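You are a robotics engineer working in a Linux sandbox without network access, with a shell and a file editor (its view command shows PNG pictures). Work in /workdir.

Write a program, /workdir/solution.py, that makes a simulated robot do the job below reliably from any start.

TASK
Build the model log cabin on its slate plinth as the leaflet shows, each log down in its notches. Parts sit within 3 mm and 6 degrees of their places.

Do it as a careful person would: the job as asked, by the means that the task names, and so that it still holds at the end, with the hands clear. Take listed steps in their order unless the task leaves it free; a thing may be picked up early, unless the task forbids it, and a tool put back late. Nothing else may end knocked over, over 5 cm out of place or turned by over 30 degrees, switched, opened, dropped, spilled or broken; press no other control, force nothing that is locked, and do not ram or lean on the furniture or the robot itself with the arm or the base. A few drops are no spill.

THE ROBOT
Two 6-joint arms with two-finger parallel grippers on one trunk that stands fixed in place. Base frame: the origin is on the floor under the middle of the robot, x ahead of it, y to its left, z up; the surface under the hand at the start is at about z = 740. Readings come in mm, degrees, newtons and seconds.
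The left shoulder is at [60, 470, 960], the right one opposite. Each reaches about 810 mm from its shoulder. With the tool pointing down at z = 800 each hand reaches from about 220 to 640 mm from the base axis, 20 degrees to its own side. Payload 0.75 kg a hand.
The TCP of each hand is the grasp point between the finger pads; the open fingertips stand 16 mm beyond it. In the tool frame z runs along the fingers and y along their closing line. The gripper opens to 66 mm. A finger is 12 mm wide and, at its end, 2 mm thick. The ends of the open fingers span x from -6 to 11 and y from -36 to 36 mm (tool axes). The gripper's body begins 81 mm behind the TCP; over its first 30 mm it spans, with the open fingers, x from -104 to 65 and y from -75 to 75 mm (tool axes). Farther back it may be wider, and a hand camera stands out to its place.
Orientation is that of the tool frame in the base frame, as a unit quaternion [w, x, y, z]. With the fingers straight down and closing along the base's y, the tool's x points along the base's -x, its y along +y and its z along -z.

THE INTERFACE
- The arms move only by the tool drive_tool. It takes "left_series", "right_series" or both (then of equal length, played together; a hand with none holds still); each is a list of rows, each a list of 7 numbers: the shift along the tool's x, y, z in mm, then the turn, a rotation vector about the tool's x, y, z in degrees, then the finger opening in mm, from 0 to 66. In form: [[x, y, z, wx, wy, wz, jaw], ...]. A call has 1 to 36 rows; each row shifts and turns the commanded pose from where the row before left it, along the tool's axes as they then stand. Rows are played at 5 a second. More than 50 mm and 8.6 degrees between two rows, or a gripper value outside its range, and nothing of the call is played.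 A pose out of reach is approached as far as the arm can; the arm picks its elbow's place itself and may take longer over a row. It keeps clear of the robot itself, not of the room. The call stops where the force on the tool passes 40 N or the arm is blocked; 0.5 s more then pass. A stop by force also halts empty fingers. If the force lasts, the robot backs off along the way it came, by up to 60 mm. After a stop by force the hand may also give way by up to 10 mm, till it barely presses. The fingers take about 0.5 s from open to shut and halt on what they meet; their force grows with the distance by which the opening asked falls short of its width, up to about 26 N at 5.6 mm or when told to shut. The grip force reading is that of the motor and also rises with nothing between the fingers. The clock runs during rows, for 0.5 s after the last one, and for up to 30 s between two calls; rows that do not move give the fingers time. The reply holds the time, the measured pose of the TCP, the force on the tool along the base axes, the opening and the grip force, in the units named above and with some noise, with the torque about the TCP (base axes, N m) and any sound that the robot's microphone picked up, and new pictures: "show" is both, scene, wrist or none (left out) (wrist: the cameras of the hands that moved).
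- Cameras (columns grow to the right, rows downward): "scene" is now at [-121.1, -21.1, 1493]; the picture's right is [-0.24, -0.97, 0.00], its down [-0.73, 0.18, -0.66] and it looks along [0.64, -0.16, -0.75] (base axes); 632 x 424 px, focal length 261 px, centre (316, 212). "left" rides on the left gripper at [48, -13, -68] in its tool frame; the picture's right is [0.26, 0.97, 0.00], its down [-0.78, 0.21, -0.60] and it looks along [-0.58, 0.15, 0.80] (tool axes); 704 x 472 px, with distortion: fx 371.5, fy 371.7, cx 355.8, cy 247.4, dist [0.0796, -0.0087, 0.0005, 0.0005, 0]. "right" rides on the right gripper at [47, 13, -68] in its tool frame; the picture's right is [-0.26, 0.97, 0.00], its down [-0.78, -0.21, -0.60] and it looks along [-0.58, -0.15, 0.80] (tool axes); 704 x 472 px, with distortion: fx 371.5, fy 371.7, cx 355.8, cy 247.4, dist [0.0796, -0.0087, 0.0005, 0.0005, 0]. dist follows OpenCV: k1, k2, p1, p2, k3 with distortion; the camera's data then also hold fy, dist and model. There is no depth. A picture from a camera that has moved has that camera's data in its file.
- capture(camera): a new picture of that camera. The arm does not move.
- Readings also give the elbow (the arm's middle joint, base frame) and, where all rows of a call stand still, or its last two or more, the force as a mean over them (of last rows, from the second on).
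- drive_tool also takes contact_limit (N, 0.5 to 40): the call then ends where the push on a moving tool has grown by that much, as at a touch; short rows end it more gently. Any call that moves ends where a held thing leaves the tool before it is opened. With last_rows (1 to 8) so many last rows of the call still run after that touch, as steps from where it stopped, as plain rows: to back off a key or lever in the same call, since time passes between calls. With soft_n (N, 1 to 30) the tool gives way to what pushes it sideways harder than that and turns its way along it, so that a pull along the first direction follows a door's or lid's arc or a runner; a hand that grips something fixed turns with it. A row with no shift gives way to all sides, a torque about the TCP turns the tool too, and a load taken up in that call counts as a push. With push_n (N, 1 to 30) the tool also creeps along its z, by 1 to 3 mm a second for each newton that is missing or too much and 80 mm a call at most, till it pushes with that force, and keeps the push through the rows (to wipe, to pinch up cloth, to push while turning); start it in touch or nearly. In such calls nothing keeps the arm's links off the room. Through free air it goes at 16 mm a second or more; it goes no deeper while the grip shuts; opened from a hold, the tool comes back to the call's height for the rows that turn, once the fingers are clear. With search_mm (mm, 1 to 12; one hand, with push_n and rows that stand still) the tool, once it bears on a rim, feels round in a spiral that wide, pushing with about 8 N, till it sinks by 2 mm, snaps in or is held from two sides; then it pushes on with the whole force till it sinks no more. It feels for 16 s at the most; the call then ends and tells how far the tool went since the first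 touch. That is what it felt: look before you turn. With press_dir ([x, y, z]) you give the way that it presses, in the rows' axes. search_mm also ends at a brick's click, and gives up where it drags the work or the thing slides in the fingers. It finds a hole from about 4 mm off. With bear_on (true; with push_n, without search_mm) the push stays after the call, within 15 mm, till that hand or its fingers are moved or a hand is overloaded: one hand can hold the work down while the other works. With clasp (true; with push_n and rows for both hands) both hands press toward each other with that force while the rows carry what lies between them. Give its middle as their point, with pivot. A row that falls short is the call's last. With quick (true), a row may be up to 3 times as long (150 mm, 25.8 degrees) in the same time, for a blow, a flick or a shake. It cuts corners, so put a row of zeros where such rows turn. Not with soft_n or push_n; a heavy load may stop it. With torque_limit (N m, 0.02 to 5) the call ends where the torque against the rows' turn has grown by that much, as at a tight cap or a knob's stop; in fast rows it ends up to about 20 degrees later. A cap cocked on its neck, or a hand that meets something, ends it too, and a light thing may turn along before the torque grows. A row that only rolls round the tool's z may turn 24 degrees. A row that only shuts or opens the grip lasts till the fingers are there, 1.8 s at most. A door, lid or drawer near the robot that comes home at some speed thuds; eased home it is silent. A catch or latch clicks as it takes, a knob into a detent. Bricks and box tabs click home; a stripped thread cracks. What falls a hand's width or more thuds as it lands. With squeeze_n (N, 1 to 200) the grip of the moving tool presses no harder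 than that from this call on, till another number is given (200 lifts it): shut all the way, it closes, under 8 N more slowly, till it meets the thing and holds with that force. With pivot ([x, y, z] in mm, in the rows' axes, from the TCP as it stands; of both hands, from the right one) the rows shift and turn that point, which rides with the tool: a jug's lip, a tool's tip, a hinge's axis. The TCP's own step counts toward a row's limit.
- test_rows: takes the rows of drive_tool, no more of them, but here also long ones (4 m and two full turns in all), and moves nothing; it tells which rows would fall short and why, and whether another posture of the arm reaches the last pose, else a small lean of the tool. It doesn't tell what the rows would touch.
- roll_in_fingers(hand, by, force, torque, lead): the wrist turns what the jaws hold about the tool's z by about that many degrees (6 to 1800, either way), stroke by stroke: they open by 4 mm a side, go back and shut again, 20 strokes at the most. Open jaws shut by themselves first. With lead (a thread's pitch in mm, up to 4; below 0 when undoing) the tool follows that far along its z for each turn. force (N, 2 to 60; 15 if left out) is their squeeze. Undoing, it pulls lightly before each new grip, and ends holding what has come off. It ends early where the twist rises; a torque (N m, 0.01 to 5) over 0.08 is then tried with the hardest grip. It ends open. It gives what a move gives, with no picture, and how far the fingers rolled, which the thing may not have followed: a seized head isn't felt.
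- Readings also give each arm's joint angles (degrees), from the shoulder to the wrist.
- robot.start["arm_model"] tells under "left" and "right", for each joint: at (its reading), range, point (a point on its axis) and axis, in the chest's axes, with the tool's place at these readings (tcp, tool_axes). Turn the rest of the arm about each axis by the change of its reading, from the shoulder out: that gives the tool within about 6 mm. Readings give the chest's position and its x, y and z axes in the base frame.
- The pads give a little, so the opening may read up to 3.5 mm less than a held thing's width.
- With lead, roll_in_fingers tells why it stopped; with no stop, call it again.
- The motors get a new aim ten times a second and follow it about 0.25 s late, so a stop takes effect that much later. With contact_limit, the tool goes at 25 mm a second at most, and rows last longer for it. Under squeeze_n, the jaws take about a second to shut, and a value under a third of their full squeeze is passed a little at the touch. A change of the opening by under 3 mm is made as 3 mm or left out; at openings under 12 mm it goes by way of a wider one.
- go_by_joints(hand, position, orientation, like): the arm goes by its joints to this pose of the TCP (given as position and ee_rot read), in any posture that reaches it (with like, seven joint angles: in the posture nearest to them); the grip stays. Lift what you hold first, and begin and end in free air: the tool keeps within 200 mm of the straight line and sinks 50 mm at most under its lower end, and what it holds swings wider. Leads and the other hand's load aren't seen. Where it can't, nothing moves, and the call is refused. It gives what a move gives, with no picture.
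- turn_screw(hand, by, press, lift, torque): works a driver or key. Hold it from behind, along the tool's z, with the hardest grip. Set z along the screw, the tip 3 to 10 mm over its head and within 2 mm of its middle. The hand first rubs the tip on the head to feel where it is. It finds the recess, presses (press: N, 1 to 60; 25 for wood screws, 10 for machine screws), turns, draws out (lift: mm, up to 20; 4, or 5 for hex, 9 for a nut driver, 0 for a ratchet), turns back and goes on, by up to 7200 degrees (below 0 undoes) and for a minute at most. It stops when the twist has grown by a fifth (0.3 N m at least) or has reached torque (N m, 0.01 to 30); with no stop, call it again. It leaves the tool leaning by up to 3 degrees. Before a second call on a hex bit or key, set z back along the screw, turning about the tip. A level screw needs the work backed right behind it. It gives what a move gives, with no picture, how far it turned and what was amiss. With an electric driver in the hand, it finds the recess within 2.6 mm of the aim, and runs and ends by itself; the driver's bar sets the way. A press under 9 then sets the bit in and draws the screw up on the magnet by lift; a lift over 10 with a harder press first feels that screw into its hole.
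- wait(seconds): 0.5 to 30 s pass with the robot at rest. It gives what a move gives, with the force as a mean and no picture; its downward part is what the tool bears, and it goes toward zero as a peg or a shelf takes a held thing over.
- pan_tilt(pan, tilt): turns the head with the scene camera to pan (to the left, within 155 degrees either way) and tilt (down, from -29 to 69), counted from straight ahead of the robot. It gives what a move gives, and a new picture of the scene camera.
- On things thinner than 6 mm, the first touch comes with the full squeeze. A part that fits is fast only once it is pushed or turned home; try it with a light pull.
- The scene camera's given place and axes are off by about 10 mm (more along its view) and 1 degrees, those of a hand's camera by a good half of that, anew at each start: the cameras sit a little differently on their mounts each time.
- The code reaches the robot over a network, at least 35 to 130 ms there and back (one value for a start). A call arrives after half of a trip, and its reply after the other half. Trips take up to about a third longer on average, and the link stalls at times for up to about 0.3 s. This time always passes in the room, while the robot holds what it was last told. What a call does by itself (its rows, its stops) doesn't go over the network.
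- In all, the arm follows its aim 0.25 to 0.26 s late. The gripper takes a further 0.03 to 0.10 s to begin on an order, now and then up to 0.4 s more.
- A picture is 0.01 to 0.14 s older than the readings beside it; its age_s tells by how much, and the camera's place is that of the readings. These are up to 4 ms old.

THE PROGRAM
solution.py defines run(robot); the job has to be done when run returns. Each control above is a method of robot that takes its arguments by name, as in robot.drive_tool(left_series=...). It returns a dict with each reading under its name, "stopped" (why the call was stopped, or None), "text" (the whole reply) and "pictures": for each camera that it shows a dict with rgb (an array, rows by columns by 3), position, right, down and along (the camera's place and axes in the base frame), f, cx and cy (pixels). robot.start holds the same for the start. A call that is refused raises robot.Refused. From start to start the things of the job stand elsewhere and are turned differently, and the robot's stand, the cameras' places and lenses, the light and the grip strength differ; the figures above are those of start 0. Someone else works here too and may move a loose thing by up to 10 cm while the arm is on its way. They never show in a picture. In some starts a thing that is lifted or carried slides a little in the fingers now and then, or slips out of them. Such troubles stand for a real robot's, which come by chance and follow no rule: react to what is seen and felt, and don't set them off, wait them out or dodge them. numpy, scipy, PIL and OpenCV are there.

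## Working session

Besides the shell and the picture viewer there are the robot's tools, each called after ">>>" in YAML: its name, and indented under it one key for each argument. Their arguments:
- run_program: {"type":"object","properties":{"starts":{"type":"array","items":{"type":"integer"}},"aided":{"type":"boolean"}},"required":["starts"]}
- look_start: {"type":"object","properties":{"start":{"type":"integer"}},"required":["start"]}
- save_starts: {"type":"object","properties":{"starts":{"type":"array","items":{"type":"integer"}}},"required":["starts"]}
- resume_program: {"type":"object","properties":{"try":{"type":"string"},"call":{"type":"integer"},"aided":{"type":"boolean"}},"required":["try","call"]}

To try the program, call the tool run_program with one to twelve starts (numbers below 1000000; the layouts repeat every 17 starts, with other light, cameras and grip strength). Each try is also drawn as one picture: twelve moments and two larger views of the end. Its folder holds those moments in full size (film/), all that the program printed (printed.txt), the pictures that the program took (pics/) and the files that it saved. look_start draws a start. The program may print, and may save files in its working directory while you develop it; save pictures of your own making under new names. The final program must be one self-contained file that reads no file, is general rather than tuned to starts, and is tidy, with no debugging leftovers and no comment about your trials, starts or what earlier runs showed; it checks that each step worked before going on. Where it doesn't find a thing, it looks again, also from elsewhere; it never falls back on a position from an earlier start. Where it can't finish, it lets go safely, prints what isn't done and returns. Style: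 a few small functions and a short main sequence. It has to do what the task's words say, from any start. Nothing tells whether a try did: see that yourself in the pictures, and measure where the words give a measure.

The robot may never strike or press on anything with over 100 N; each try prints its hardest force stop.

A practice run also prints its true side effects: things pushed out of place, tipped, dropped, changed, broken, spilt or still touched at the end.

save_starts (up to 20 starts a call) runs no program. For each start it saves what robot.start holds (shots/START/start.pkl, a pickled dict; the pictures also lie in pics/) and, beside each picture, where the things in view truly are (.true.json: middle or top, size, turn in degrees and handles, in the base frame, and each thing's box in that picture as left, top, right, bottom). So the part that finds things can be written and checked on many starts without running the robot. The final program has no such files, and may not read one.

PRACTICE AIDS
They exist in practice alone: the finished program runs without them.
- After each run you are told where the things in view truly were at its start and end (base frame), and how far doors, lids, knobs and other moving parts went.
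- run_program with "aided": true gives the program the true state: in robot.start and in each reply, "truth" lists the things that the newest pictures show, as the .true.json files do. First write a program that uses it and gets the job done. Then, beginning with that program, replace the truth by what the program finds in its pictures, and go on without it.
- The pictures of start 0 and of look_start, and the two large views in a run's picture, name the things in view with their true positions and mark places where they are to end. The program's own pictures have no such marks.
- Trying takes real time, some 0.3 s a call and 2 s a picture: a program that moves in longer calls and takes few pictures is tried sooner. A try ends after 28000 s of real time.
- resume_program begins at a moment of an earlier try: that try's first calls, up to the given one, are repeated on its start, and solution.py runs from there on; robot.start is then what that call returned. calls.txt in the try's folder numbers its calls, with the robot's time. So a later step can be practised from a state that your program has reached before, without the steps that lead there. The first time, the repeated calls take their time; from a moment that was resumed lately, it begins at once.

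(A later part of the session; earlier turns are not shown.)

```bash
cd /workdir/src && cat a_*.py b_*.py c_*.py
```

```text
"""Builds the model log cabin from the parts on the table, guided by the hand cameras. Units: mm and degrees."""
import itertools
from functools import cache, cached_property

import cv2
import numpy as np
from numpy.linalg import inv, norm
from scipy.linalg import block_diag
from scipy.spatial import ConvexHull
from scipy.spatial.distance import cdist
from scipy.spatial.transform import Rotation

X, Y, Z = np.eye(3)


class Failed(Exception):
    """A step did not work."""


# ---------------------------------------------------------------- geometry

def unit(v):
    return v / np.maximum(norm(v, axis=-1, keepdims=True), 1e-9)


def rot(v):
    return Rotation.from_rotvec(np.radians(v).reshape(-1, 3)).as_matrix().reshape(np.shape(v) + (3,))


def pose(p=(0, 0, 0), R=np.eye(3)):
    T = np.zeros(np.broadcast_shapes(np.shape(p)[:-1], R.shape[:-2]) + (4, 4))
    T[..., :3, :3], T[..., :3, 3], T[..., 3, 3] = R, p, 1
    return T


def turn(v):
    return pose(R=rot(v))


def apply(T, p):
    return np.asarray(p) @ np.swapaxes(T[..., :3, :3], -1, -2) + (T[..., None, :3, 3] if np.ndim(p) > 1 else T[..., :3, 3])


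def nudge(T, d):
    """T shifted by d[:3] and turned by d[3:6] about its own origin."""
    return pose(T[..., :3, 3] + d[..., :3], rot(d[..., 3:6]) @ T[..., :3, :3])


def offset(A, B):
    """The nudge that takes B to A."""
    R = A[..., :3, :3] @ np.swapaxes(B[..., :3, :3], -1, -2)
    return np.concatenate([A[..., :3, 3] - B[..., :3, 3], Rotation.from_matrix(R).as_rotvec(degrees=True)], -1)


def meet(eye, rays, height):
    """Where rays from the eye come down to a height."""
    return eye + rays * ((height - eye[2]) / np.minimum(rays[..., 2], -1e-3))[..., None]


# ---------------------------------------------------------------- the kit

TABLE, TRAY_TOP = 740., 749.3
WOOD, LOG, SLATE, WHITE, PAPER, GREY, PALE, RED, GREEN, GOLD, BLUE, BLACK, MASK = range(13)
# For each paint: log(red / green), log(green / blue), the spread of these, and its usual brightness.
PAINT = np.array([[.22, .32, .07, 150], [.48, .33, .09, 130], [-.05, .03, .05, 105], [.02, .03, .05, 200],
                  [.02, .01, .05, 210], [-.02, -.04, .05, 100], [-.02, -.02, .05, 130], [.72, .17, .13, 90],
                  [-.3, .25, .1, 85], [.2, 1., .3, 140], [-.4, -.55, .25, 80], [.02, .03, .15, 35],
                  [.02, .03, .15, 35]], np.float32)
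PAD = np.array([3.3, 0, 9.])  # where a part sits between the fingers, in the tool frame


class Shape:
    """A union of painted convex pieces, each given by its corners."""

    def __init__(self, pieces):
        self.pieces = [(paint, ConvexHull(corners)) for paint, corners in pieces]
        self.paints = np.array([paint for paint, _ in pieces])
        self.corners = np.vstack([corners for _, corners in pieces])
        self.low, self.high = self.corners.min(0), self.corners.max(0)
        self.size = norm(self.high - self.low)
        self.faces = [h.equations[np.unique(h.equations.round(3) + 0., axis=0, return_index=True)[1]]
                      for _, h in self.pieces]
        self.starts = np.cumsum([0] + [len(f) for f in self.faces[:-1]])
        self.planes = np.vstack(self.faces).astype(np.float32)

    def distances(self, p):
        """How far the points lie outside each piece."""
        return np.maximum.reduceat(p @ self.planes[:, :3].T + self.planes[:, 3], self.starts, 1)

    def paint_at(self, p):
        d = self.distances(p)
        return np.where(d.min(1) < 1e-3, self.paints[d.argmin(1)], -1)

    @cached_property
    def edges(self):
        """Points along the edges that can show, and the edges' directions there."""
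        points, ways = [], []
        for (_, hull), faces in zip(self.pieces, self.faces):
            on = np.abs(hull.points @ faces[:, :3].T + faces[:, 3]) < 1e-3
            for i, j in zip(*np.nonzero(np.triu(on.T.astype(int) @ on, 1) > 1)):
                a, b = max(itertools.combinations(hull.points[on[:, i] & on[:, j]], 2), key=lambda e: norm(e[0] - e[1]))
                n = int(min(norm(b - a) / 2 + .4, 12 + norm(b - a) / 8))
                points += [a + (b - a) * (s + .5) / n for s in range(n)]
                ways += [unit(b - a)] * n
        points, ways = np.array(points), np.array(ways)
        side = .2 * unit(np.cross(ways, [.31, .57, .76]))
        ring = np.array([self.paint_at(points + np.cos(t) * side + np.sin(t) * np.cross(ways, side))
                         for t in np.arange(24) * np.pi / 12])
        air = (ring < 0).sum(0)
        shows = (air > 0) & ((air != 12) | (np.where(ring < 0, 99, ring).min(0) != ring.max(0)))
        return points[shows], ways[shows]

    @cached_property
    def skin(self):
        """Points spread over the surface in random order, with their normals and paints."""
        rng = np.random.default_rng(0)
        corners = np.vstack([h.points[h.simplices] for _, h in self.pieces])
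        normals = np.vstack([h.equations[:, :3] for _, h in self.pieces])
        paints = np.concatenate([[paint] * len(h.simplices) for paint, h in self.pieces])
        area = norm(np.cross(corners[:, 1] - corners[:, 0], corners[:, 2] - corners[:, 0]), axis=1)
        share = area / np.sqrt(np.bincount(paints, area)[paints]) * (paints != MASK)
        k = rng.choice(len(area), 4000, p=share / share.sum())
        points = np.einsum('nk,nkc->nc', rng.dirichlet([.7] * 3, len(k)), corners[k])
        bare = np.flatnonzero(self.paint_at(points + .3 * normals[k]) < 0)[:600]
        return points[bare], normals[k[bare]], paints[k[bare]]

    def cast(self, T, rays):
        """Depth, paint and normal of the first surface on each ray; T is the pose in the camera's frame."""
        normals = (self.planes[:, :3] @ T[:3, :3].T).astype(np.float32)
        slope = rays.astype(np.float32) @ normals.T + np.float32(1e-12)
        t = (normals @ T[:3, 3] - self.planes[:, 3]).astype(np.float32) / slope
        front = np.where(slope < 0, t, -np.inf)
        enter = np.maximum.reduceat(front, self.starts, 1)
        leave = np.minimum.reduceat(np.where(slope < 0, np.inf, t), self.starts, 1)
        enter[(enter > leave) | (enter < 0)] = np.inf
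        depth = enter.min(1)
        return depth, self.paints[enter.argmin(1)], normals[(front == depth[:, None]).argmax(1)]


class Kind(Shape):
    """A sort of thing: how many there are, the paint it is spotted by, the ways it can rest and the turns that leave it
    looking the same, how it can be gripped, and how deep it goes into its seat."""

    def __init__(self, name, count, paint, pieces, rests=(), alike=(), grips=(), entry=0):
        super().__init__(pieces)
        self.name, self.count, self.paint, self.grips, self.entry = name, count, paint, grips, entry
        self.rests, self.alike = rot([0 * Z, *rests]), turn([0 * Z, *alike])
        if grips:
            tools, self.widths, self.costs = map(np.array, zip(*grips))
            self.tools = self.alike[:, None] @ tools


def grips(points, width, leans, about=(0, 0, 0), cost=0.):
    """Tool pose in a part's frame, width and cost of grips from above that close along y, lean about that line and are
    then turned by about."""
    return [(pose(point, rot(about) @ rot(lean * Y) @ rot(spin * Z) @ rot(180 * Y)) @ pose(-PAD), width, cost)
            for point in points for lean in leans for spin in (0, 180)]


def box(x, y, z):
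    return np.array(list(itertools.product(*[v if np.ndim(v) else (-v, v) for v in (x, y, z)])), float)


def lathe(radii, heights):
    return np.array([(r * np.cos(t), r * np.sin(t), z) for r, z in np.broadcast(radii, heights)
                     for t in np.arange(12) * np.pi / 6])


def frame(paint, outer, inner, z, at=(0, 0, 0)):
    walls = box(outer[0], (inner[1], outer[1]), z), box((inner[0], outer[0]), inner[1], z)
    return [(paint, wall * [s, s, 1] + at) for wall in walls for s in (1, -1)]


def between_notches(half, notch):
    return (-half, -notch - 10.6), (10.6 - notch, notch - 10.6), (notch + 10.6, half)


def log(half, notch, at=(0, 0, 0)):
    ribs = [np.vstack([box(x, 8.85, [s * 5.]), box(x, 4.5, [s * 9.35])])
            for x in between_notches(half, notch) for s in (1, -1)]
    return [(LOG, piece + at) for piece in [np.vstack([box(half, 9.85, 4), box(half, 8.85, 5)]), *ribs]]


def log_kind(name, count, half, notch):
    holds = [grip for x in (0, notch - 21, 21 - notch) for roll in (0, 45, 90, 135)
             for grip in grips([x * X], 19.7, range(-30, 31, 15), roll * X, cost=3. * (x != 0))]
    return Kind(name, count, LOG, log(half, notch), [45 * X, 90 * X, 135 * X], [180 * X, 180 * Y, 180 * Z], holds, 9)


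def gable():
    feet = [box(x, 9.65, (0, 4.3)) for x in between_notches(62.5, 40.15)]
    side = np.vstack([box([10.8], 9.65, (4.3, 44.7)), box([62.5], 9.65, (4.3, 13.5))])
    return [(LOG, piece) for piece in [box(10.8, 9.65, (4.3, 28.9)), side, side * [-1, 1, 1], *feet]]


def roof():
    side = np.vstack([box(90.2, [0], (43.9, 47.9)), box(90.2, [70.2], [4.3]), box(90.2, [68.5], [0])])
    return [(GREY, side), (GREY, side * [1, -1, 1]), (RED, box((-90, 31.8), 5.7, (43.9, 62.8))),
            (PALE, box(11.5, 11.5, (38, 48.9)) + 52 * X), *frame(PALE, (16.1, 16.1), (11.5, 11.5), (38, 60.8), 52 * X)]


def flagpole():
    bands = (WHITE, 0, 92.1), (GOLD, 92.1, 103.7), (BLUE, 103.7, 116.3), (WHITE, 116.3, 124)
    ball = np.radians(range(-75, 76, 30))
    return [(paint, lathe(4.15, z)) for paint, *z in bands] + [(GOLD, lathe(4.9 * np.cos(ball), 126.9 + 4.9 * np.sin(ball)))]


def plinth():
    return [(SLATE, box(120, (-107.2, 82.6), (3.5, 16.2))), *log(80, 58, (0, 40.15, SILL)), *log(80, 58, (0, -40.15, SILL)),
            (WHITE, lathe(11.2, (16.2, 34.8)) + SOCKET), (BLACK, lathe(4.4, (34, 34.82)) + SOCKET),
            *frame(WHITE, (21.5, 7.7), (17.5, 3.5), (16.2, 26.6), SLOT), (WHITE, box(21.4, (-80.6, -66.4), (16.2, 21.6)))]


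def finger(side, gap=0):
    def section(z, back, strut):
        middle, half, face = 3.61 - .077 * (16 - z), 4.8 + .282 * (16 - z), .1 * (15 - z)
        return box((middle + strut * half, middle + strut * (half - 9.6)), (face, back), [z])
    struts = [(BLACK, np.vstack([section(z, back, s) for z, back in ((15.64, 2.1), (-29.85, 21.75), (-42, 26.2))]))
              for s in (1, -1)]
    knuckle = np.vstack([box((-x, x), (2, 28), [z]) for x, z in ((21, -36), (30, -46), (34, -55), (34, -66), (28, -82))])
    return [(paint, (piece + gap / 2 * Y) * [1, side, 1]) for paint, piece in [*struts, (MASK, knuckle)]]


# The plinth's frame lies on the table under the middle of the cabin; the door faces -y.
SILL, COURSE, SOCKET, SLOT = 16.65, 10., np.array([-97.1, -84.4, 0]), np.array([0, -58.7, 0])
PLINTH = Kind('plinth', 1, SLATE, plinth())
LEAFLET = Kind('leaflet', 1, PAPER, [(PAPER, np.vstack([box((0, 3), 210, [0]), box((148, 151), 210, [259])])),
                                     (MASK, np.vstack([box((3, 178), 210, [0]), box([151], 210, [259])]))])
LONG = log_kind('long log', 7, 80, 58)
SHORT = log_kind('short log', 6, 62.5, 40.15)
GABLE = Kind('gable', 2, LOG, gable(), [90 * X], [180 * Z], entry=9,
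             grips=grips([19 * Z], 19.3, range(-30, 31, 15)) + grips([14.5 * Z], 28.9, [0], 90 * X, cost=3)
             + grips([(32, 0, 17), (-32, 0, 17)], 19.3, range(0, 360, 30), cost=3))
ROOF = Kind('roof', 1, RED, roof(), entry=20, grips=grips([(2, 0, 56)], 11.4, range(-30, 31, 15)))
DOOR = Kind('door', 1, GREEN, [(GREEN, box(16.7, 2.86, (0, 57.5))), (WHITE, box(9.3, 2.9, (35, 51)))], [90 * X], [180 * Z],
            entry=11, grips=grips([48 * Z], 33.4, range(-60, 61, 10), 90 * Z) + grips([(0, 4.5, 40)], 33.4, [90], 90 * Z, 3)
            + grips([50 * Z], 5.7, range(-60, 61, 20)) + grips([10 * Z], 5.7, range(90, 271, 30), cost=2))
CHIMNEY = Kind('chimney', 1, RED, [(RED, box(10.9, 10.9, (0, 43.5))), (WHITE, box(13, 13, (43.5, 47)))], [87 * X],
               [a * Z for a in (90, 180, 270)], entry=12,
               grips=grips([44 * Z], 26, range(-90, 91, 15)) + grips([12 * Z], 21.8, range(60, 301, 30), cost=2))
FLAGPOLE = Kind('flagpole', 1, BLUE, flagpole(), [90 * X], [a * Z for a in range(20, 360, 20)], entry=19,
                grips=grips([70 * Z, 108 * Z], 8.2, range(0, 121, 15)))
STANDS = {DOOR: Kind('door holder', 0, WOOD, frame(MASK, (22.8, 8.7), (19, 5), (0, 10.2))),
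          FLAGPOLE: Kind('pole holder', 0, WOOD, frame(MASK, (14, 14), (5, 5), (0, 19.5)))}
KINDS = [PLINTH, LEAFLET, ROOF, CHIMNEY, DOOR, FLAGPOLE, GABLE, LONG, SHORT]
FINGERS = {side: Shape(finger(side)) for side in (1, -1)}
PALM = Shape([(BLACK, box(38, 75, (-112, -81))), (BLACK, box((-104, 65), 32, (-230, -81)))])


def leaflet_steps():
    """The parts in the leaflet's order, each with its pose in the plinth's frame."""
    steps = []
    for course in (1, 3, 5):
        steps += [(SHORT, pose((x, 0, SILL + course * COURSE), rot(90 * Z))) for x in (58, -58)]
        steps += [(LONG, pose((0, y, SILL + (course + 1) * COURSE))) for y in (40.15, -40.15)]
    eaves = SILL + 6 * COURSE + .7
    return steps + [(DOOR, pose(SLOT + 16.2 * Z)), *[(GABLE, pose((x, 0, eaves), rot(90 * Z))) for x in (58, -58)],
                    (LONG, pose((eaves + 33.9) * Z)), (ROOF, pose((eaves + 7.4) * Z)),
                    (CHIMNEY, pose((52, 0, eaves + 56.3))), (FLAGPOLE, pose(SOCKET + 16.2 * Z))]


STEPS = leaflet_steps()


# ---------------------------------------------------------------- the arms

LOWEST, HIGHEST = np.array([-170, -60, 18, -165, 12, -168]), np.array([170, 76, 160, 165, 120, 168])
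BACKLASH = np.array([.5, .7, .5, .25, .12, .25])  # what a joint's aim must move before the joint turns back
FINE = np.array([.1, .2, .2, .2, .2, .4])  # smaller errors are not worth turning a joint back for
BODY = np.array([(x, y, -99, 23) for x in (-20, 20) for y in range(-58, 59, 29)]
                + [(50, -8, -76, 24), (50, 8, -76, 24), (-50, 0, -112, 35), (-78, 0, -108, 35), (-70, 0, -140, 35),
                   (0, 0, -135, 48), (0, 0, -170, 48), (0, 0, -205, 45)])


def hand_balls(gap):
    """Balls (x, y, z, radius) in the tool frame that cover the hand."""
    balls = []
    for back in (1.2, 4, 8, 13, 20, 29, 40, 54, 70, 86):
        radius, half = min(1.05 + .215 * back, 14), 5.5 + .282 * back
        balls += [(3.3 - .05 * back + x * (half - .8 * radius), y * (gap / 2 + radius), 16 - back, radius)
                  for x in (-1, 0, 1) for y in (-1, 1)]
    return np.vstack([balls, BODY])


def strain(q):
    """What a posture costs: more near full stretch or a straight wrist, infinite beyond the joints' ranges."""
    cost = (np.maximum(55 - q[..., 2], 0) / 15) ** 2 + (np.maximum(30 - q[..., 4], 0) / 15) ** 2 + (q[..., 5] / 160) ** 6
    return np.where(((q > LOWEST) & (q < HIGHEST)).all(-1), cost, np.inf)


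class Arm:
    """One arm. q holds the joint angles as read and aim as commanded; error is what the pictures have taught about
    the arm's base, the zeros of its joints and the camera's mount."""

    def __init__(self, robot, name):
        self.robot, self.name = robot, name
        model = robot.start['arm_model'][name]
        points = np.vstack([np.array(model['point'])[[1, 3, 5]], model['tcp']])
        self.shoulder = points[0] + robot.start['chest position']
        self.lengths = norm(np.diff(points, axis=0), axis=1)
        self.error, self.load, self.hold = np.zeros(18), None, None
        self.jaw, self.way = 66., np.zeros(6)
        self.read(robot.start)
        self.aim, self.goal = self.q, self.pose
        self.mount = inv(self.pose) @ camera_pose(robot.start['pictures'][name])
        self.balance = wood_balance([robot.start['pictures'][name]])
        self.home = self.ik(pose((340, .68 * self.shoulder[1], 980), rot(180 * Y)))

    def elbow_and_wrist(self, q):
        a = np.radians(q)[..., None]
        out = np.cos(a[..., 0, :]) * X + np.sin(a[..., 0, :]) * Y
        upper, fore = (np.sin(t) * out + np.cos(t) * Z for t in (a[..., 1, :], a[..., 1, :] + a[..., 2, :]))
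        elbow = self.shoulder + self.lengths[0] * upper
        return elbow, elbow + self.lengths[1] * fore

    def fk(self, q):
        wrist = Rotation.from_euler('XYX', q[..., 3:], degrees=True).as_matrix()
        R = rot(q[..., :1] * Z) @ rot((q[..., 1:2] + q[..., 2:3] - 90) * Y) @ wrist @ rot(90 * Y)
        return pose(self.elbow_and_wrist(q)[1] + self.lengths[2] * R[..., 2], R)

    def ik(self, T):
        upper, fore, hand = self.lengths
        w = T[..., :3, 3] - hand * T[..., :3, 2] - self.shoulder
        bend = np.arccos(np.clip(((w ** 2).sum(-1) - upper ** 2 - fore ** 2) / (2 * upper * fore), -1, 1))
        lean = np.arctan2(norm(w[..., :2], axis=-1), w[..., 2]) - np.arctan2(fore * np.sin(bend), upper + fore * np.cos(bend))
        q = np.degrees(np.stack([np.arctan2(w[..., 1], w[..., 0]), lean, bend], -1))
        R = rot((90 - q[..., 1:2] - q[..., 2:]) * Y) @ rot(-q[..., :1] * Z) @ T[..., :3, :3] @ rot(-90 * Y)
        wrist = [np.arctan2(R[..., 1, 0], -R[..., 2, 0]), np.arccos(np.clip(R[..., 0, 0], -1, 1)),
                 np.arctan2(R[..., 0, 1], R[..., 0, 2])]
        return np.concatenate([q, np.degrees(np.stack(wrist, -1))], -1)

    def base(self, error):
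        return nudge(pose(self.shoulder), error) @ pose(-self.shoulder)

    def camera(self, q, error):
        return self.base(error) @ self.fk(q + error[..., 6:12]) @ nudge(np.eye(4), error[..., 12:]) @ self.mount

    def tool(self, q):
        """Where the tool truly is at these readings."""
        return self.base(self.error) @ self.fk(q + self.error[6:12])

    def solve(self, T):
        """The readings at which the tool truly is at T."""
        return self.ik(inv(self.base(self.error)) @ T) - self.error[6:12]

    @property
    def eye(self):
        return nudge(np.eye(4), self.error[12:]) @ self.mount

    @property
    def pose(self):
        return self.tool(self.q)

    def balls(self, q, gap, loaded=False):
        """Centres, for each posture, and radii of balls that cover the hand, the forearm and maybe the load."""
        hand = hand_balls(gap)
        if loaded and self.load:
            hand = np.vstack([hand, np.c_[apply(self.hold, self.load.kind.skin[0][:150]), np.full(150, 2)]])
        forearm = np.linspace(*self.elbow_and_wrist(q), 7, axis=-2)[..., 1:-1, :]
        return np.concatenate([apply(self.tool(q), hand[:, :3]), forearm], -2), np.r_[hand[:, 3], [40] * 5]

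    def read(self, reply):
        facing = Rotation.from_quat(np.roll(reply[self.name + '_ee_rot'], -1)).as_matrix()
        self.q = self.ik(pose(reply[self.name + '_position'], facing))
        self.gap = reply[self.name + '_finger_gap']
        if self.load:
            self.load.T = self.pose @ self.hold

    def ramp(self, postures, stride=40):
        """Steps, each short enough for one row, from the present aim through these postures."""
        path = []
        for a, b in zip([self.aim, *postures], postures):
            T = self.fk(np.linspace(a, b, 11))
            step = 10 * norm(offset(T[1:], T[:-1]).reshape(-1, 2, 3), axis=2).max(0)
            path += list(np.linspace(a, b, 2 + int(max(step[0] / stride, step[1] / 8, np.abs(b - a).max() / 10)))[1:])
        return path

    def rows(self, path):
        T = self.fk(np.array([self.aim, *path]))
        steps = offset(inv(T[:-1]) @ T[1:], np.eye(4)).round(5)
        return {self.name + '_series': np.c_[steps, np.full(len(path), self.jaw)].tolist()}

    def play(self, path):
        """Drives along a path of postures."""
        for first in range(0, len(path), 36):
            leg, before = path[first:first + 36], self.q
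            reply = self.robot.drive_tool(**self.rows(leg))
            self.read(reply)
            moved = self.q - before if len(leg) < 5 else leg[-1] - leg[-4]
            self.way = np.where(np.abs(moved) > .08, np.sign(moved), self.way)
            self.aim = self.q if reply['stopped'] else leg[-1]
            if reply['stopped']:
                raise Failed(f'the {self.name} arm stopped: {reply["stopped"]}')

    def move(self, postures, stride=40):
        self.play(self.ramp(postures, stride) + [postures[-1]])
        self.goal = self.tool(postures[-1])

    def set_jaw(self, gap):
        self.jaw = float(np.clip(gap, 0, 66))
        self.play([self.aim] * 2)

    def resync(self):
        """Makes sure that the robot's aim is the one reckoned here, which a stop leaves in doubt."""
        T = self.fk(self.aim)
        self.read(self.robot.go_by_joints(hand=self.name, position=T[:3, 3].tolist(),
                                          orientation=np.roll(Rotation.from_matrix(T[:3, :3]).as_quat(), 1).tolist()))

    def allows(self, postures):
        """Whether the robot would go through these postures without meeting itself."""
        path = self.ramp(postures)
        return not any('fall short' in key for key in self.robot.test_rows(**self.rows(path[::-len(path) // 30][::-1])))

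    def creep(self, goal, point=PAD):
        """One short step to the goal that also makes up for what friction has left undone, as far as possible with
        the wrist. Returns how far the given point of the tool then is off."""
        here = self.pose @ pose(point)
        weight = np.array([1, 1, .3, .3, .3, 1])
        slopes = offset(self.tool(self.q + .01 * np.eye(6)) @ pose(point), here) * 100 * weight
        stiff = np.where(np.abs(self.solve(self.goal) - self.q) > .3, .01, [25, 6, 6, .01, .01, .01])
        undone = np.linalg.solve(slopes @ slopes.T + np.diag(stiff), slopes @ (weight * offset(self.goal @ pose(point), here)))
        onward = self.solve(goal) - self.solve(self.goal)
        step = onward + undone * np.where(np.abs(undone) > 2.5 * FINE, .9, .6)
        back = (step * self.way < 0) & (np.abs(onward + undone) > FINE)
        self.way = np.where(back, -self.way, self.way)
        self.goal = goal
        self.play(self.ramp([self.aim + step + back * self.way * BACKLASH], 12))
        return offset(self.pose @ pose(point), goal @ pose(point))
```

```bash
cd /workdir/src && cat d_*.py e_*.py
```

```text
# ---------------------------------------------------------------- pictures

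TINTS = unit(np.exp(PAINT[:, [0, 0, 1]] * [1, 0, -1]))
STEADY = [.5, .5, .5, .15, .15, .15]  # how far a calibrated camera may be from where it is reckoned
ARM_DOUBT = [15, 15, 15, 1, 1, 1, .1, 3, 3, 3, 3, 3, .3, .3, .3, .4, .4, .3]
RANDOM = np.random.default_rng(0)


class Thing:
    """Something on the table, at pose T."""

    def __init__(self, kind, T):
        self.kind, self.T, self.error = kind, T, np.zeros(6)

    @property
    def middle(self):
        return apply(self.T, (self.kind.low + self.kind.high) / 2)

    def distance(self, points, far=60):
        """How far the points are from it; beyond far, only roughly."""
        p = apply(inv(self.T), points).astype(np.float32)
        d = np.maximum(self.kind.low - p, p - self.kind.high).max(-1)
        d[d < far] = np.maximum(d[d < far], self.kind.distances(p[d < far]).min(1))
        return d


def camera_pose(picture):
    axes = np.array([picture['right'], picture['down'], picture['along']]).T
    return pose(picture['position'], Rotation.from_matrix(axes).as_matrix())


def hues(rgb):
    level = np.log(np.maximum(rgb, 0) + 4)
    return level[..., :2] - level[..., 1:]


def wood_balance(pictures):
    """Gains for red, green and blue that give the table its usual colour."""
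    rgb = np.vstack([cv2.blur(p['rgb'].astype(np.float32), (3, 3))[::2, ::2] for p in pictures])
    rgb = rgb[(rgb[..., 0] > 70) & (rgb[..., 0] < 245)]
    hue, mode = hues(rgb), np.array([.23, .35])
    for radius in (.12, .1, .08, .06, .05, .04, .04, .04):
        wood = norm(hue - mode, axis=1) < radius
        mode = hue[wood].mean(0)
    gains = np.exp([PAINT[WOOD, 0] - mode[0], 0, mode[1] - PAINT[WOOD, 1]])
    return (gains * PAINT[WOOD, 3] / np.median(rgb[wood, 0] * gains[0])).astype(np.float32)


def cast(scene, rays):
    """Depth, paint and normal of what the rays meet first among (shape, pose in the camera's frame) pairs."""
    depth, paint, normal = np.full(len(rays), 1e4), np.full(len(rays), WOOD), np.zeros((len(rays), 3))
    for shape, T in scene:
        corners = apply(T, shape.corners)
        flat = corners[:, :2] / np.maximum(corners[:, 2:], .1)
        k = np.flatnonzero(((rays[:, :2] > flat.min(0)) & (rays[:, :2] < flat.max(0))).all(1))
        if len(k) and corners[:, 2].max() > 5:
            d, m, n = shape.cast(T, rays[k])
            nearer = d < depth[k]
            depth[k[nearer]], paint[k[nearer]], normal[k[nearer]] = d[nearer], m[nearer], n[nearer]
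    return depth, paint, normal


class View:
    """A hand camera's picture without its distortion and colour cast. error is how far the camera was from where it
    is reckoned, and by how many pixels outlines look swollen."""

    def __init__(self, picture, arm, other):
        self.arm, self.q, self.tool, self.load, self.error = arm, arm.q, arm.pose, arm.load, np.zeros(7)
        self.f, self.centre = np.array([picture['f'], picture['fy']]), np.array([picture['cx'], picture['cy']]) - .5
        self.size = picture['rgb'].shape[1::-1]
        K = np.c_[np.diag([*self.f, 0])[:, :2], [*self.centre, 1]]
        maps = cv2.initUndistortRectifyMap(K, np.array(picture['dist']), None, K, self.size, cv2.CV_32F)
        self.rgb = cv2.remap(picture['rgb'] * arm.balance, *maps, cv2.INTER_CUBIC, borderMode=cv2.BORDER_REPLICATE)
        inside = cv2.remap(np.ones(self.size[::-1], np.uint8), *maps, cv2.INTER_NEAREST)
        self.valid = cv2.erode(inside, np.ones((9, 9)), borderValue=0) > 0
        self.fingers, self.neighbour = ([Thing(FINGERS[s], a.pose @ pose(s * a.gap / 2 * Y)) for s in FINGERS]
                                        for a in (arm, other))
        self.neighbour.append(Thing(PALM, other.pose))

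    @property
    def T(self):
        return nudge(self.arm.camera(self.q, self.arm.error), self.error)

    def rides(self, thing):
        return thing is self.load or thing in self.fingers

    def scene(self, things):
        """Shape and pose in the camera's frame for these things and for the hands."""
        into = inv(self.T), inv(self.tool @ self.arm.eye)
        return {t: (t.kind, into[self.rides(t)] @ t.T) for t in [*things, *self.fingers, *self.neighbour]}

    def pixels(self, p):
        return p[..., :2] / np.maximum(p[..., 2:], 1e-3) * self.f + self.centre

    def rays(self, uv):
        return np.c_[(uv - self.centre) / self.f, np.ones(len(uv))]

    def at(self, image, uv):
        """Looks pixels up in an image that covers the picture at any scale."""
        k = np.clip((uv + .5) * (image.shape[1] / self.size[0]), 0, [image.shape[1] - 1, image.shape[0] - 1]).astype(int)
        return image[k[..., 1], k[..., 0]]

    @cached_property
    def likeness(self):
        """For each pixel, at half scale, the paints that it could show, as bits."""
        rgb = cv2.resize(cv2.GaussianBlur(self.rgb, (0, 0), .8), None, fx=.5, fy=.5, interpolation=cv2.INTER_AREA)
        off = norm(hues(rgb)[..., None, :] - PAINT[:, :2], axis=-1) / PAINT[:, 2]
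        cost = off ** 2 / 2 + 2 * np.log(PAINT[:, 2])
        light = rgb.max(2, keepdims=True) / PAINT[:, 3]
        like = (cost < cost[..., :BLACK].min(2, keepdims=True) + 1.5) & (off < 4) & (light > .25)
        like[..., [WHITE, PAPER]] &= light[..., [WHITE, PAPER]] > .6
        like[..., [SLATE, GREY]] &= light[..., [SLATE, GREY]] < 1.5
        like[..., PAPER] = cv2.morphologyEx(like[..., PAPER].astype(np.uint8), cv2.MORPH_CLOSE, np.ones((25, 25)))
        like[..., BLACK] = light[..., BLACK] < 2
        return like @ (1 << np.arange(len(PAINT)))

    def outline(self, thing, scene):
        """Where the thing's edges should show: points in the camera's frame, outward normals in the picture, and the
        paints inside and outside."""
        shape, T = scene[thing]
        points, ways = apply(T, shape.edges[0]), shape.edges[1] @ T[:3, :3].T
        k = np.flatnonzero((points[:, 2] > 20) & (points[:, 2] < 520) & self.at(self.valid, self.pixels(points)))
        k = k[cast(scene.values() if len(k) else [], points[k] / points[k, 2:])[0] > points[k, 2] - .5]
        points, uv = points[k], self.pixels(points[k])
        along = self.pixels(points + ways[k]) - uv
        out = unit(along[:, ::-1] * [1, -1])
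        probes = cast(scene.values() if len(k) else [], self.rays(np.vstack([uv + s * out for s in (-.3, .3, -2.5, 2.5)])))
        depth, paint, normal = (np.array(np.split(a, 4)) for a in probes)
        same = paint[0] == paint[1]
        level = (normal[[0, 0, 1]] * normal[[1, 2, 3]]).sum(2) > .8
        faint = same & (level[0] & (np.abs(depth[0] - depth[1]) < 4) | ~level[1] | ~level[2])
        good = (~faint & (paint[:2] == paint[2:]).all(0) & (paint != MASK).all(0)
                & (norm(along, axis=1) * points[:, 2] > .3 * self.f[0]))
        flip = depth[1] < depth[0]
        out[flip] *= -1
        return points[good], out[good], *np.where(flip, paint[1::-1], paint[:2])[:, good]

    def edges(self, uv, out, inner, outer, reach):
        """The best edges between these paints along each normal: offsets in pixels and merits from 0 to 1."""
        steps = np.arange(-reach - 4, reach + 5.)
        line, across = uv[:, None] + steps[:, None] * out[:, None], out[:, None, ::-1] * [1, -1]
        rgb = sum(cv2.remap(self.rgb, (line + s * across).astype(np.float32), None, cv2.INTER_LINEAR,
                            borderMode=cv2.BORDER_REPLICATE) for s in (-1.3, 0, 1.3)) / 3
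        tint = TINTS[inner] - TINTS[outer] * (TINTS[inner] * TINTS[outer]).sum(1, keepdims=True)
        by_hue = ((norm(tint, axis=1) > .08) & (inner != BLACK) & (outer != BLACK))[:, None]
        axis = np.where(by_hue, tint / np.maximum((tint ** 2).sum(1, keepdims=True), 1e-6), 3 ** -.5)
        signal = np.einsum('nsc,nc->ns', rgb, axis)
        inside, outside = (rgb[:, :-6] + rgb[:, 1:-5]) / 2, (rgb[:, 5:-1] + rgb[:, 6:]) / 2
        light = np.maximum(norm(inside, axis=2), norm(outside, axis=2) * ~by_hue)
        drop, contrast = signal[:, 2:-4] - signal[:, 4:-2], np.log(PAINT[inner, 3:] / PAINT[outer, 3:])
        drop = np.where(by_hue, drop, np.where(np.abs(contrast) > .8, drop * np.sign(contrast), np.abs(drop)))
        strength = (np.maximum(drop, 0) / (light + 30) / np.where(by_hue, .25, .08)) ** 2
        like = [np.exp(-((hues(side) - PAINT[m, None, :2]) ** 2).sum(2) / (8 * PAINT[m, 2:3] ** 2))
                for side, m in ((inside, inner), (outside, outer))]
        left, middle, right = drop[:, :-2], drop[:, 1:-1], drop[:, 2:]
        peak = (middle > left) & (middle >= right)
        merit = (strength / (1 + strength) * like[0] * (.2 + .8 * like[1]))[:, 1:-1] * peak
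        offsets = steps[4:-4] + peak * .5 * (left - right) / np.minimum(left - 2 * middle + right, -1e-6)
        best = np.argsort(-merit, axis=1)[:, :4]
        return np.take_along_axis(offsets, best, 1), np.take_along_axis(merit, best, 1)


class Sighting:
    """The edges found near a thing's outline in one view, and how the outline moves with each unknown."""

    def __init__(self, view, thing, scene, reach):
        points, out, inner, outer = view.outline(thing, scene)
        self.view, self.thing, self.clear = view, thing, inner != outer
        if self.clear.sum() < 4:
            return
        self.offsets, self.merits = view.edges(view.pixels(points), out, inner, outer, reach)
        self.offsets -= view.error[6] * self.clear[:, None]
        camera = thing.T @ inv(scene[thing][1])
        slope = out * view.f / points[:, 2:]
        slope = np.c_[slope, -(slope * points[:, :2]).sum(1) / points[:, 2]] @ camera[:3, :3].T
        own, seen = (np.c_[slope, np.radians(np.cross(apply(camera, points) - T[:3, 3], slope))] for T in (thing.T, camera))
        self.slopes = {thing: own, view: np.c_[-seen * (not view.rides(thing)), self.clear]}

    def match(self, expected, width):
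        """Blends the edges near the expected offsets; returns the offsets found and how sure each is."""
        weights = self.merits * np.exp(-(self.offsets - expected[:, None]) ** 2 / (2 * width ** 2))
        total = weights.sum(1)
        return (weights * self.offsets).sum(1) / (total + 1e-9), total / (total + .15)


def doubt(spread, axes=np.eye(3)):
    """The weight matrix for errors of this spread; the first six are shifts along and turns about these axes."""
    into = np.eye(len(spread))
    into[:6, :6] = np.kron(np.eye(2), axes)
    return into @ np.diag(np.power(spread, -2.)) @ into.T


def fit(views, things, unknowns, passes, only=None):
    """Corrects the unknowns (things, views or arms, each with its doubt) so that the things' outlines fall on edges in
    the views. Each pass is a series of ever narrower search widths. Returns the share of each outline found."""
    ends = np.cumsum([len(u.error) for u in unknowns])
    columns = {u: np.arange(end - len(u.error), end) for u, end in zip(unknowns, ends)}
    for thing in things:
        thing.error = np.zeros(6)
    for widths in passes:
        sightings = sight(views, things, only or things, int(2.5 * widths[0] + 2))
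        for s in sightings:
            used = [u for u in s.slopes if u in unknowns]
            s.columns = np.concatenate([np.zeros(0, int), *(columns[u] for u in used)])
            s.J = np.hstack([np.zeros((len(s.clear), 0)), *(s.slopes[u] for u in used)])
        step = solve_edges(sightings, block_diag(*unknowns.values()), np.concatenate([u.error for u in unknowns]), widths)
        for u in unknowns:
            u.error = u.error + step[columns[u]]
            if isinstance(u, Thing):
                u.T = nudge(u.T, step[columns[u]])
    found = {thing: [] for thing in things}
    for s in sightings:
        found[s.thing] += list(s.match(s.J @ step[s.columns], 1.5)[1][s.clear])
    return {thing: sum(sure) / max(len(sure), 20) for thing, sure in found.items()}


def sight(views, things, wanted, reach):
    sightings = []
    for view in views:
        scene, arm = view.scene(things), view.arm
        sway = 100 * offset(arm.camera(view.q, arm.error + .01 * np.eye(18)), arm.camera(view.q, arm.error))
        for s in (Sighting(view, thing, scene, reach) for thing in wanted):
            if s.clear.sum() >= 4:
                s.slopes[arm] = s.slopes[view][:, :6] @ sway.T
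                sightings.append(s)
    return sightings


def solve_edges(sightings, prior, errors, widths):
    step = np.zeros(len(errors))
    for width in np.repeat(widths, 4):
        H, pull = prior.copy(), -prior @ errors
        for s in sightings:
            found, sure = s.match(s.J @ step[s.columns], width)
            weighted = s.J.T * sure * np.where(s.clear, 1, .3 * (width < 3)) / (2 * width) ** 2
            H[np.ix_(s.columns, s.columns)] += weighted @ s.J
            pull[s.columns] += weighted @ found
        step = np.linalg.solve(H, pull)
    return step


def climb(score, poses, spreads):
    """Random search for the best-scoring pose: ever fewer of these poses are improved by ever smaller steps."""
    for k, spread in enumerate(spreads):
        best = poses[np.argsort(-score(poses))[:max(40 >> k, 3)]]
        tries = np.tile(best, (10 + 90 // len(best), 1, 1))
        steps = RANDOM.normal(0, .85, (len(tries), 6)) ** 3 * spread
        steps[:, :3] = steps[:, :1] * tries[:, :3, 0] + steps[:, 1:2] * np.cross(Z, tries[:, :3, 0]) + steps[:, 2:3] * Z
        tries[len(best):] = nudge(tries, steps)[len(best):]
        poses = tries[score(tries).reshape(-1, len(best)).argmax(0) * len(best) + np.arange(len(best))]
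    return poses[score(poses).argmax()]


class Canvas:
    """A view's colours, set against what the known things would show there."""

    def __init__(self, view, things):
        self.view, self.T, self.eye = view, view.T, view.T[:3, 3]
        grid = np.dstack(np.meshgrid(*(np.arange(.5, n, 4) for n in view.size)))
        self.rays, self.likeness = view.rays(grid.reshape(-1, 2)), view.at(view.likeness, grid)
        depth, paint, _ = cast(view.scene(things).values(), self.rays)
        self.depth, self.paint = depth.reshape(grid.shape[:2]) * view.at(view.valid, grid), paint.reshape(grid.shape[:2])

    def cover(self, thing):
        """The cells in which a new thing would show, with its depth and paint there."""
        depth, paint, _ = cast([(thing.kind, inv(self.T) @ thing.T)], self.rays)
        nearer = depth < self.depth.ravel()
        return nearer.reshape(self.depth.shape), depth[nearer], paint[nearer]

    def add(self, thing):
        cells, depth, paint = self.cover(thing)
        self.depth[cells], self.paint[cells] = depth, paint

    def gain(self, thing):
        """For each paint, the number of cells that a new thing would account for, less those that speak against it."""
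        cells, _, paint = self.cover(thing)
        return np.bincount(paint, np.where(self.likeness[cells] >> paint & 1, self.paint[cells] != paint, -1), len(PAINT))

    def blobs(self, paint):
        """Patches of this paint over the work area that nothing known accounts for, each as rays in the base frame."""
        rays = self.rays @ self.T[:3, :3].T
        spots = meet(self.eye, rays, TABLE + 30)
        ahead = (rays[:, 2] < -.2) & (spots[:, 0] > 170) & (spots[:, 0] < 800) & (np.abs(spots[:, 1]) < 850)
        known = (self.paint == paint) | (self.paint == PAPER) | (self.depth < 110)
        free = (cv2.dilate(known.astype(np.uint8), np.ones((3, 3))) == 0) & ahead.reshape(known.shape)
        count, labels = cv2.connectedComponents((free & self.likeness >> paint).astype(np.uint8), connectivity=4)
        return [rays[labels.ravel() == k] for k in 1 + np.argsort(-np.bincount(labels.ravel(), minlength=count)[1:])[:8]]

    def prospect(self, place):
        """How well the surroundings of a place show."""
        p = apply(inv(self.T), place + np.vstack([lathe(20, [0]), lathe(60, [0])]))
        return np.mean((self.view.at(self.depth, self.view.pixels(p)) > np.abs(p[:, 2] - 30)) * 100 / norm(p, axis=1))

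    def votes(self, kind, poses):
        """A quick stand-in for gain, for many poses of a kind at once."""
        points, normals, paints = (a[:120] for a in kind.skin)
        T = (inv(self.T) @ poses).astype(np.float32)
        p = apply(T, points)
        uv = self.view.pixels(p)
        facing = np.maximum(-(unit(p) * (normals @ np.swapaxes(T[:, :3, :3], 1, 2))).sum(2), 0)
        facing *= ((p[..., 2] > 10) & (p[..., 2] < self.view.at(self.depth, uv) + 6)) / np.maximum(p[..., 2] / 300, 1) ** 2
        right = self.view.at(self.view.likeness, uv) >> paints & 1
        return (facing * np.where(right, self.view.at(self.paint, uv) != paints, -1)).sum(1)


# ---------------------------------------------------------------- the bench: what is known, and moving about in it

ROOM = [Thing(Shape([(WOOD, box(2000, 2000, (0, TABLE)))]), np.eye(4)),
        Thing(Shape([(MASK, box((-400, 152), 800, (0, 835))),
                     *((MASK, lathe(r, (835, z)) + (60, y, 0)) for y in (470, -470) for r, z in ((104, 846), (66, 915)))]), np.eye(4))]
UNSEEN = Thing(Shape([(MASK, box(2000, 2000, (0, 880))), (MASK, box((560, 2000), 2000, (0, 1030)))]), np.eye(4))
GAZES = [(lean, rot(rot(way * Z) @ (lean * X)) @ rot(spin * Z) @ rot(180 * Y)) for spin in range(0, 360, 30)
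         for lean, way in [(0, 0), *itertools.product((20, 40), range(0, 360, 45))]]


class Bench:
    """The two arms and the things known to be on the table; built maps the steps done to their parts."""

    def __init__(self, robot):
        self.robot, self.arms = robot, [Arm(robot, 'right'), Arm(robot, 'left')]
        self.things, self.built, self.room = [], {}, [*ROOM, UNSEEN]

    def other(self, arm):
        return self.arms[arm is self.arms[0]]

    def all(self, kind):
        return [thing for thing in self.things if thing.kind is kind]

    @property
    def plinth(self):
        return self.all(PLINTH)[0]

    def gaps(self, arm, q, jaw, loaded=False, things=None):
        """For each posture, how far the arm stays from each thing."""
        centres, radii = arm.balls(q, jaw, loaded)
        return np.stack([(thing.distance(centres, radii + 15) - radii).min(-1)
                         for thing in (things or self.things) + self.room if thing is not arm.load], -1)

    def leeway(self, arm, q):
        """For each posture, how far the arm and its load stay from the nearest thing or from the other arm."""
        other = self.other(arm)
        aside = between(*arm.balls(q, arm.jaw, True), *other.balls(other.q, other.gap, True))
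        return np.minimum(self.gaps(arm, q, arm.jaw, True).min(-1), aside)

    def route(self, arm, goal):
        """Postures that lead to the goal with room to spare, as low as may be."""
        up = np.array([0, -1, 0, 0, 1, 0])
        ways = [[arm.aim + rise * up, *by, goal + rise * up, goal] for by in ([], [arm.home]) for rise in (0, 5, 10, 16, 24, 34)]
        need = min(14, self.leeway(arm, np.array([arm.aim, goal])).min() - 1)
        for way in ways:
            if self.leeway(arm, np.array(arm.ramp(way, 15))).min() > need:
                return way
        raise Failed(f'no clear way for the {arm.name} arm')

    def travel(self, arm, goal):
        """Moves an arm to a posture; the other one goes home first if it is in the way."""
        other = self.other(arm)
        near = between(*arm.balls(np.linspace(arm.aim, goal, 8), 66), *other.balls(other.q, 66)).min() < 90
        if near and not other.load and norm(other.aim - other.home) > 1:
            other.move(self.route(other, other.home))
        arm.move(self.route(arm, goal))

    def snap(self, arm):
        reply = self.robot.capture(camera=arm.name)
        return View(reply['pictures'][arm.name], arm, self.other(arm))

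    def viewpoint(self, arm, target, distance, side):
        """The cost and posture of the best look at the target from that far, as nearly as may be from that side."""
        leans, turns = map(np.array, zip(*GAZES))
        sight_line = arm.eye[:3, :3] @ unit(np.array([0, -.27, 1]))
        q = arm.solve(pose(target - turns @ (arm.eye[:3, 3] + distance * sight_line), turns))
        cost = (strain(q) / 2 + leans / 25 + np.abs(q - arm.q).max(1) / 300
                + 25 * (1 + turns @ sight_line @ unit(np.asarray(side))))
        k = np.argsort(cost)[:80]
        cost[k] += 100 * (self.gaps(arm, q[k], 66, True).min(1) < 16)
        return cost[k].min(), q[k[cost[k].argmin()]]

    def look(self, target, distance, side, arms=None):
        """A list with one view of the target, or with none if no arm gets there."""
        (cost, q), arm = min(((self.viewpoint(a, target, distance, side), a) for a in arms or self.arms), key=lambda o: o[0][0])
        if cost > 100:
            return []
        arm.jaw = arm.jaw if arm.load else 66.
        self.travel(arm, q)
        return [self.snap(arm)]


def between(centres, radii, other_centres, other_radii):
    """The least distance between two sets of balls; the first may be a stack of sets."""
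    d = cdist(centres.reshape(-1, 3), other_centres) - other_radii
    return (d.min(1).reshape(centres.shape[:-1]) - radii).min(-1)


def side(bearing, slant=22):
    return rot(bearing * Z) @ rot(slant * Y) @ Z
```

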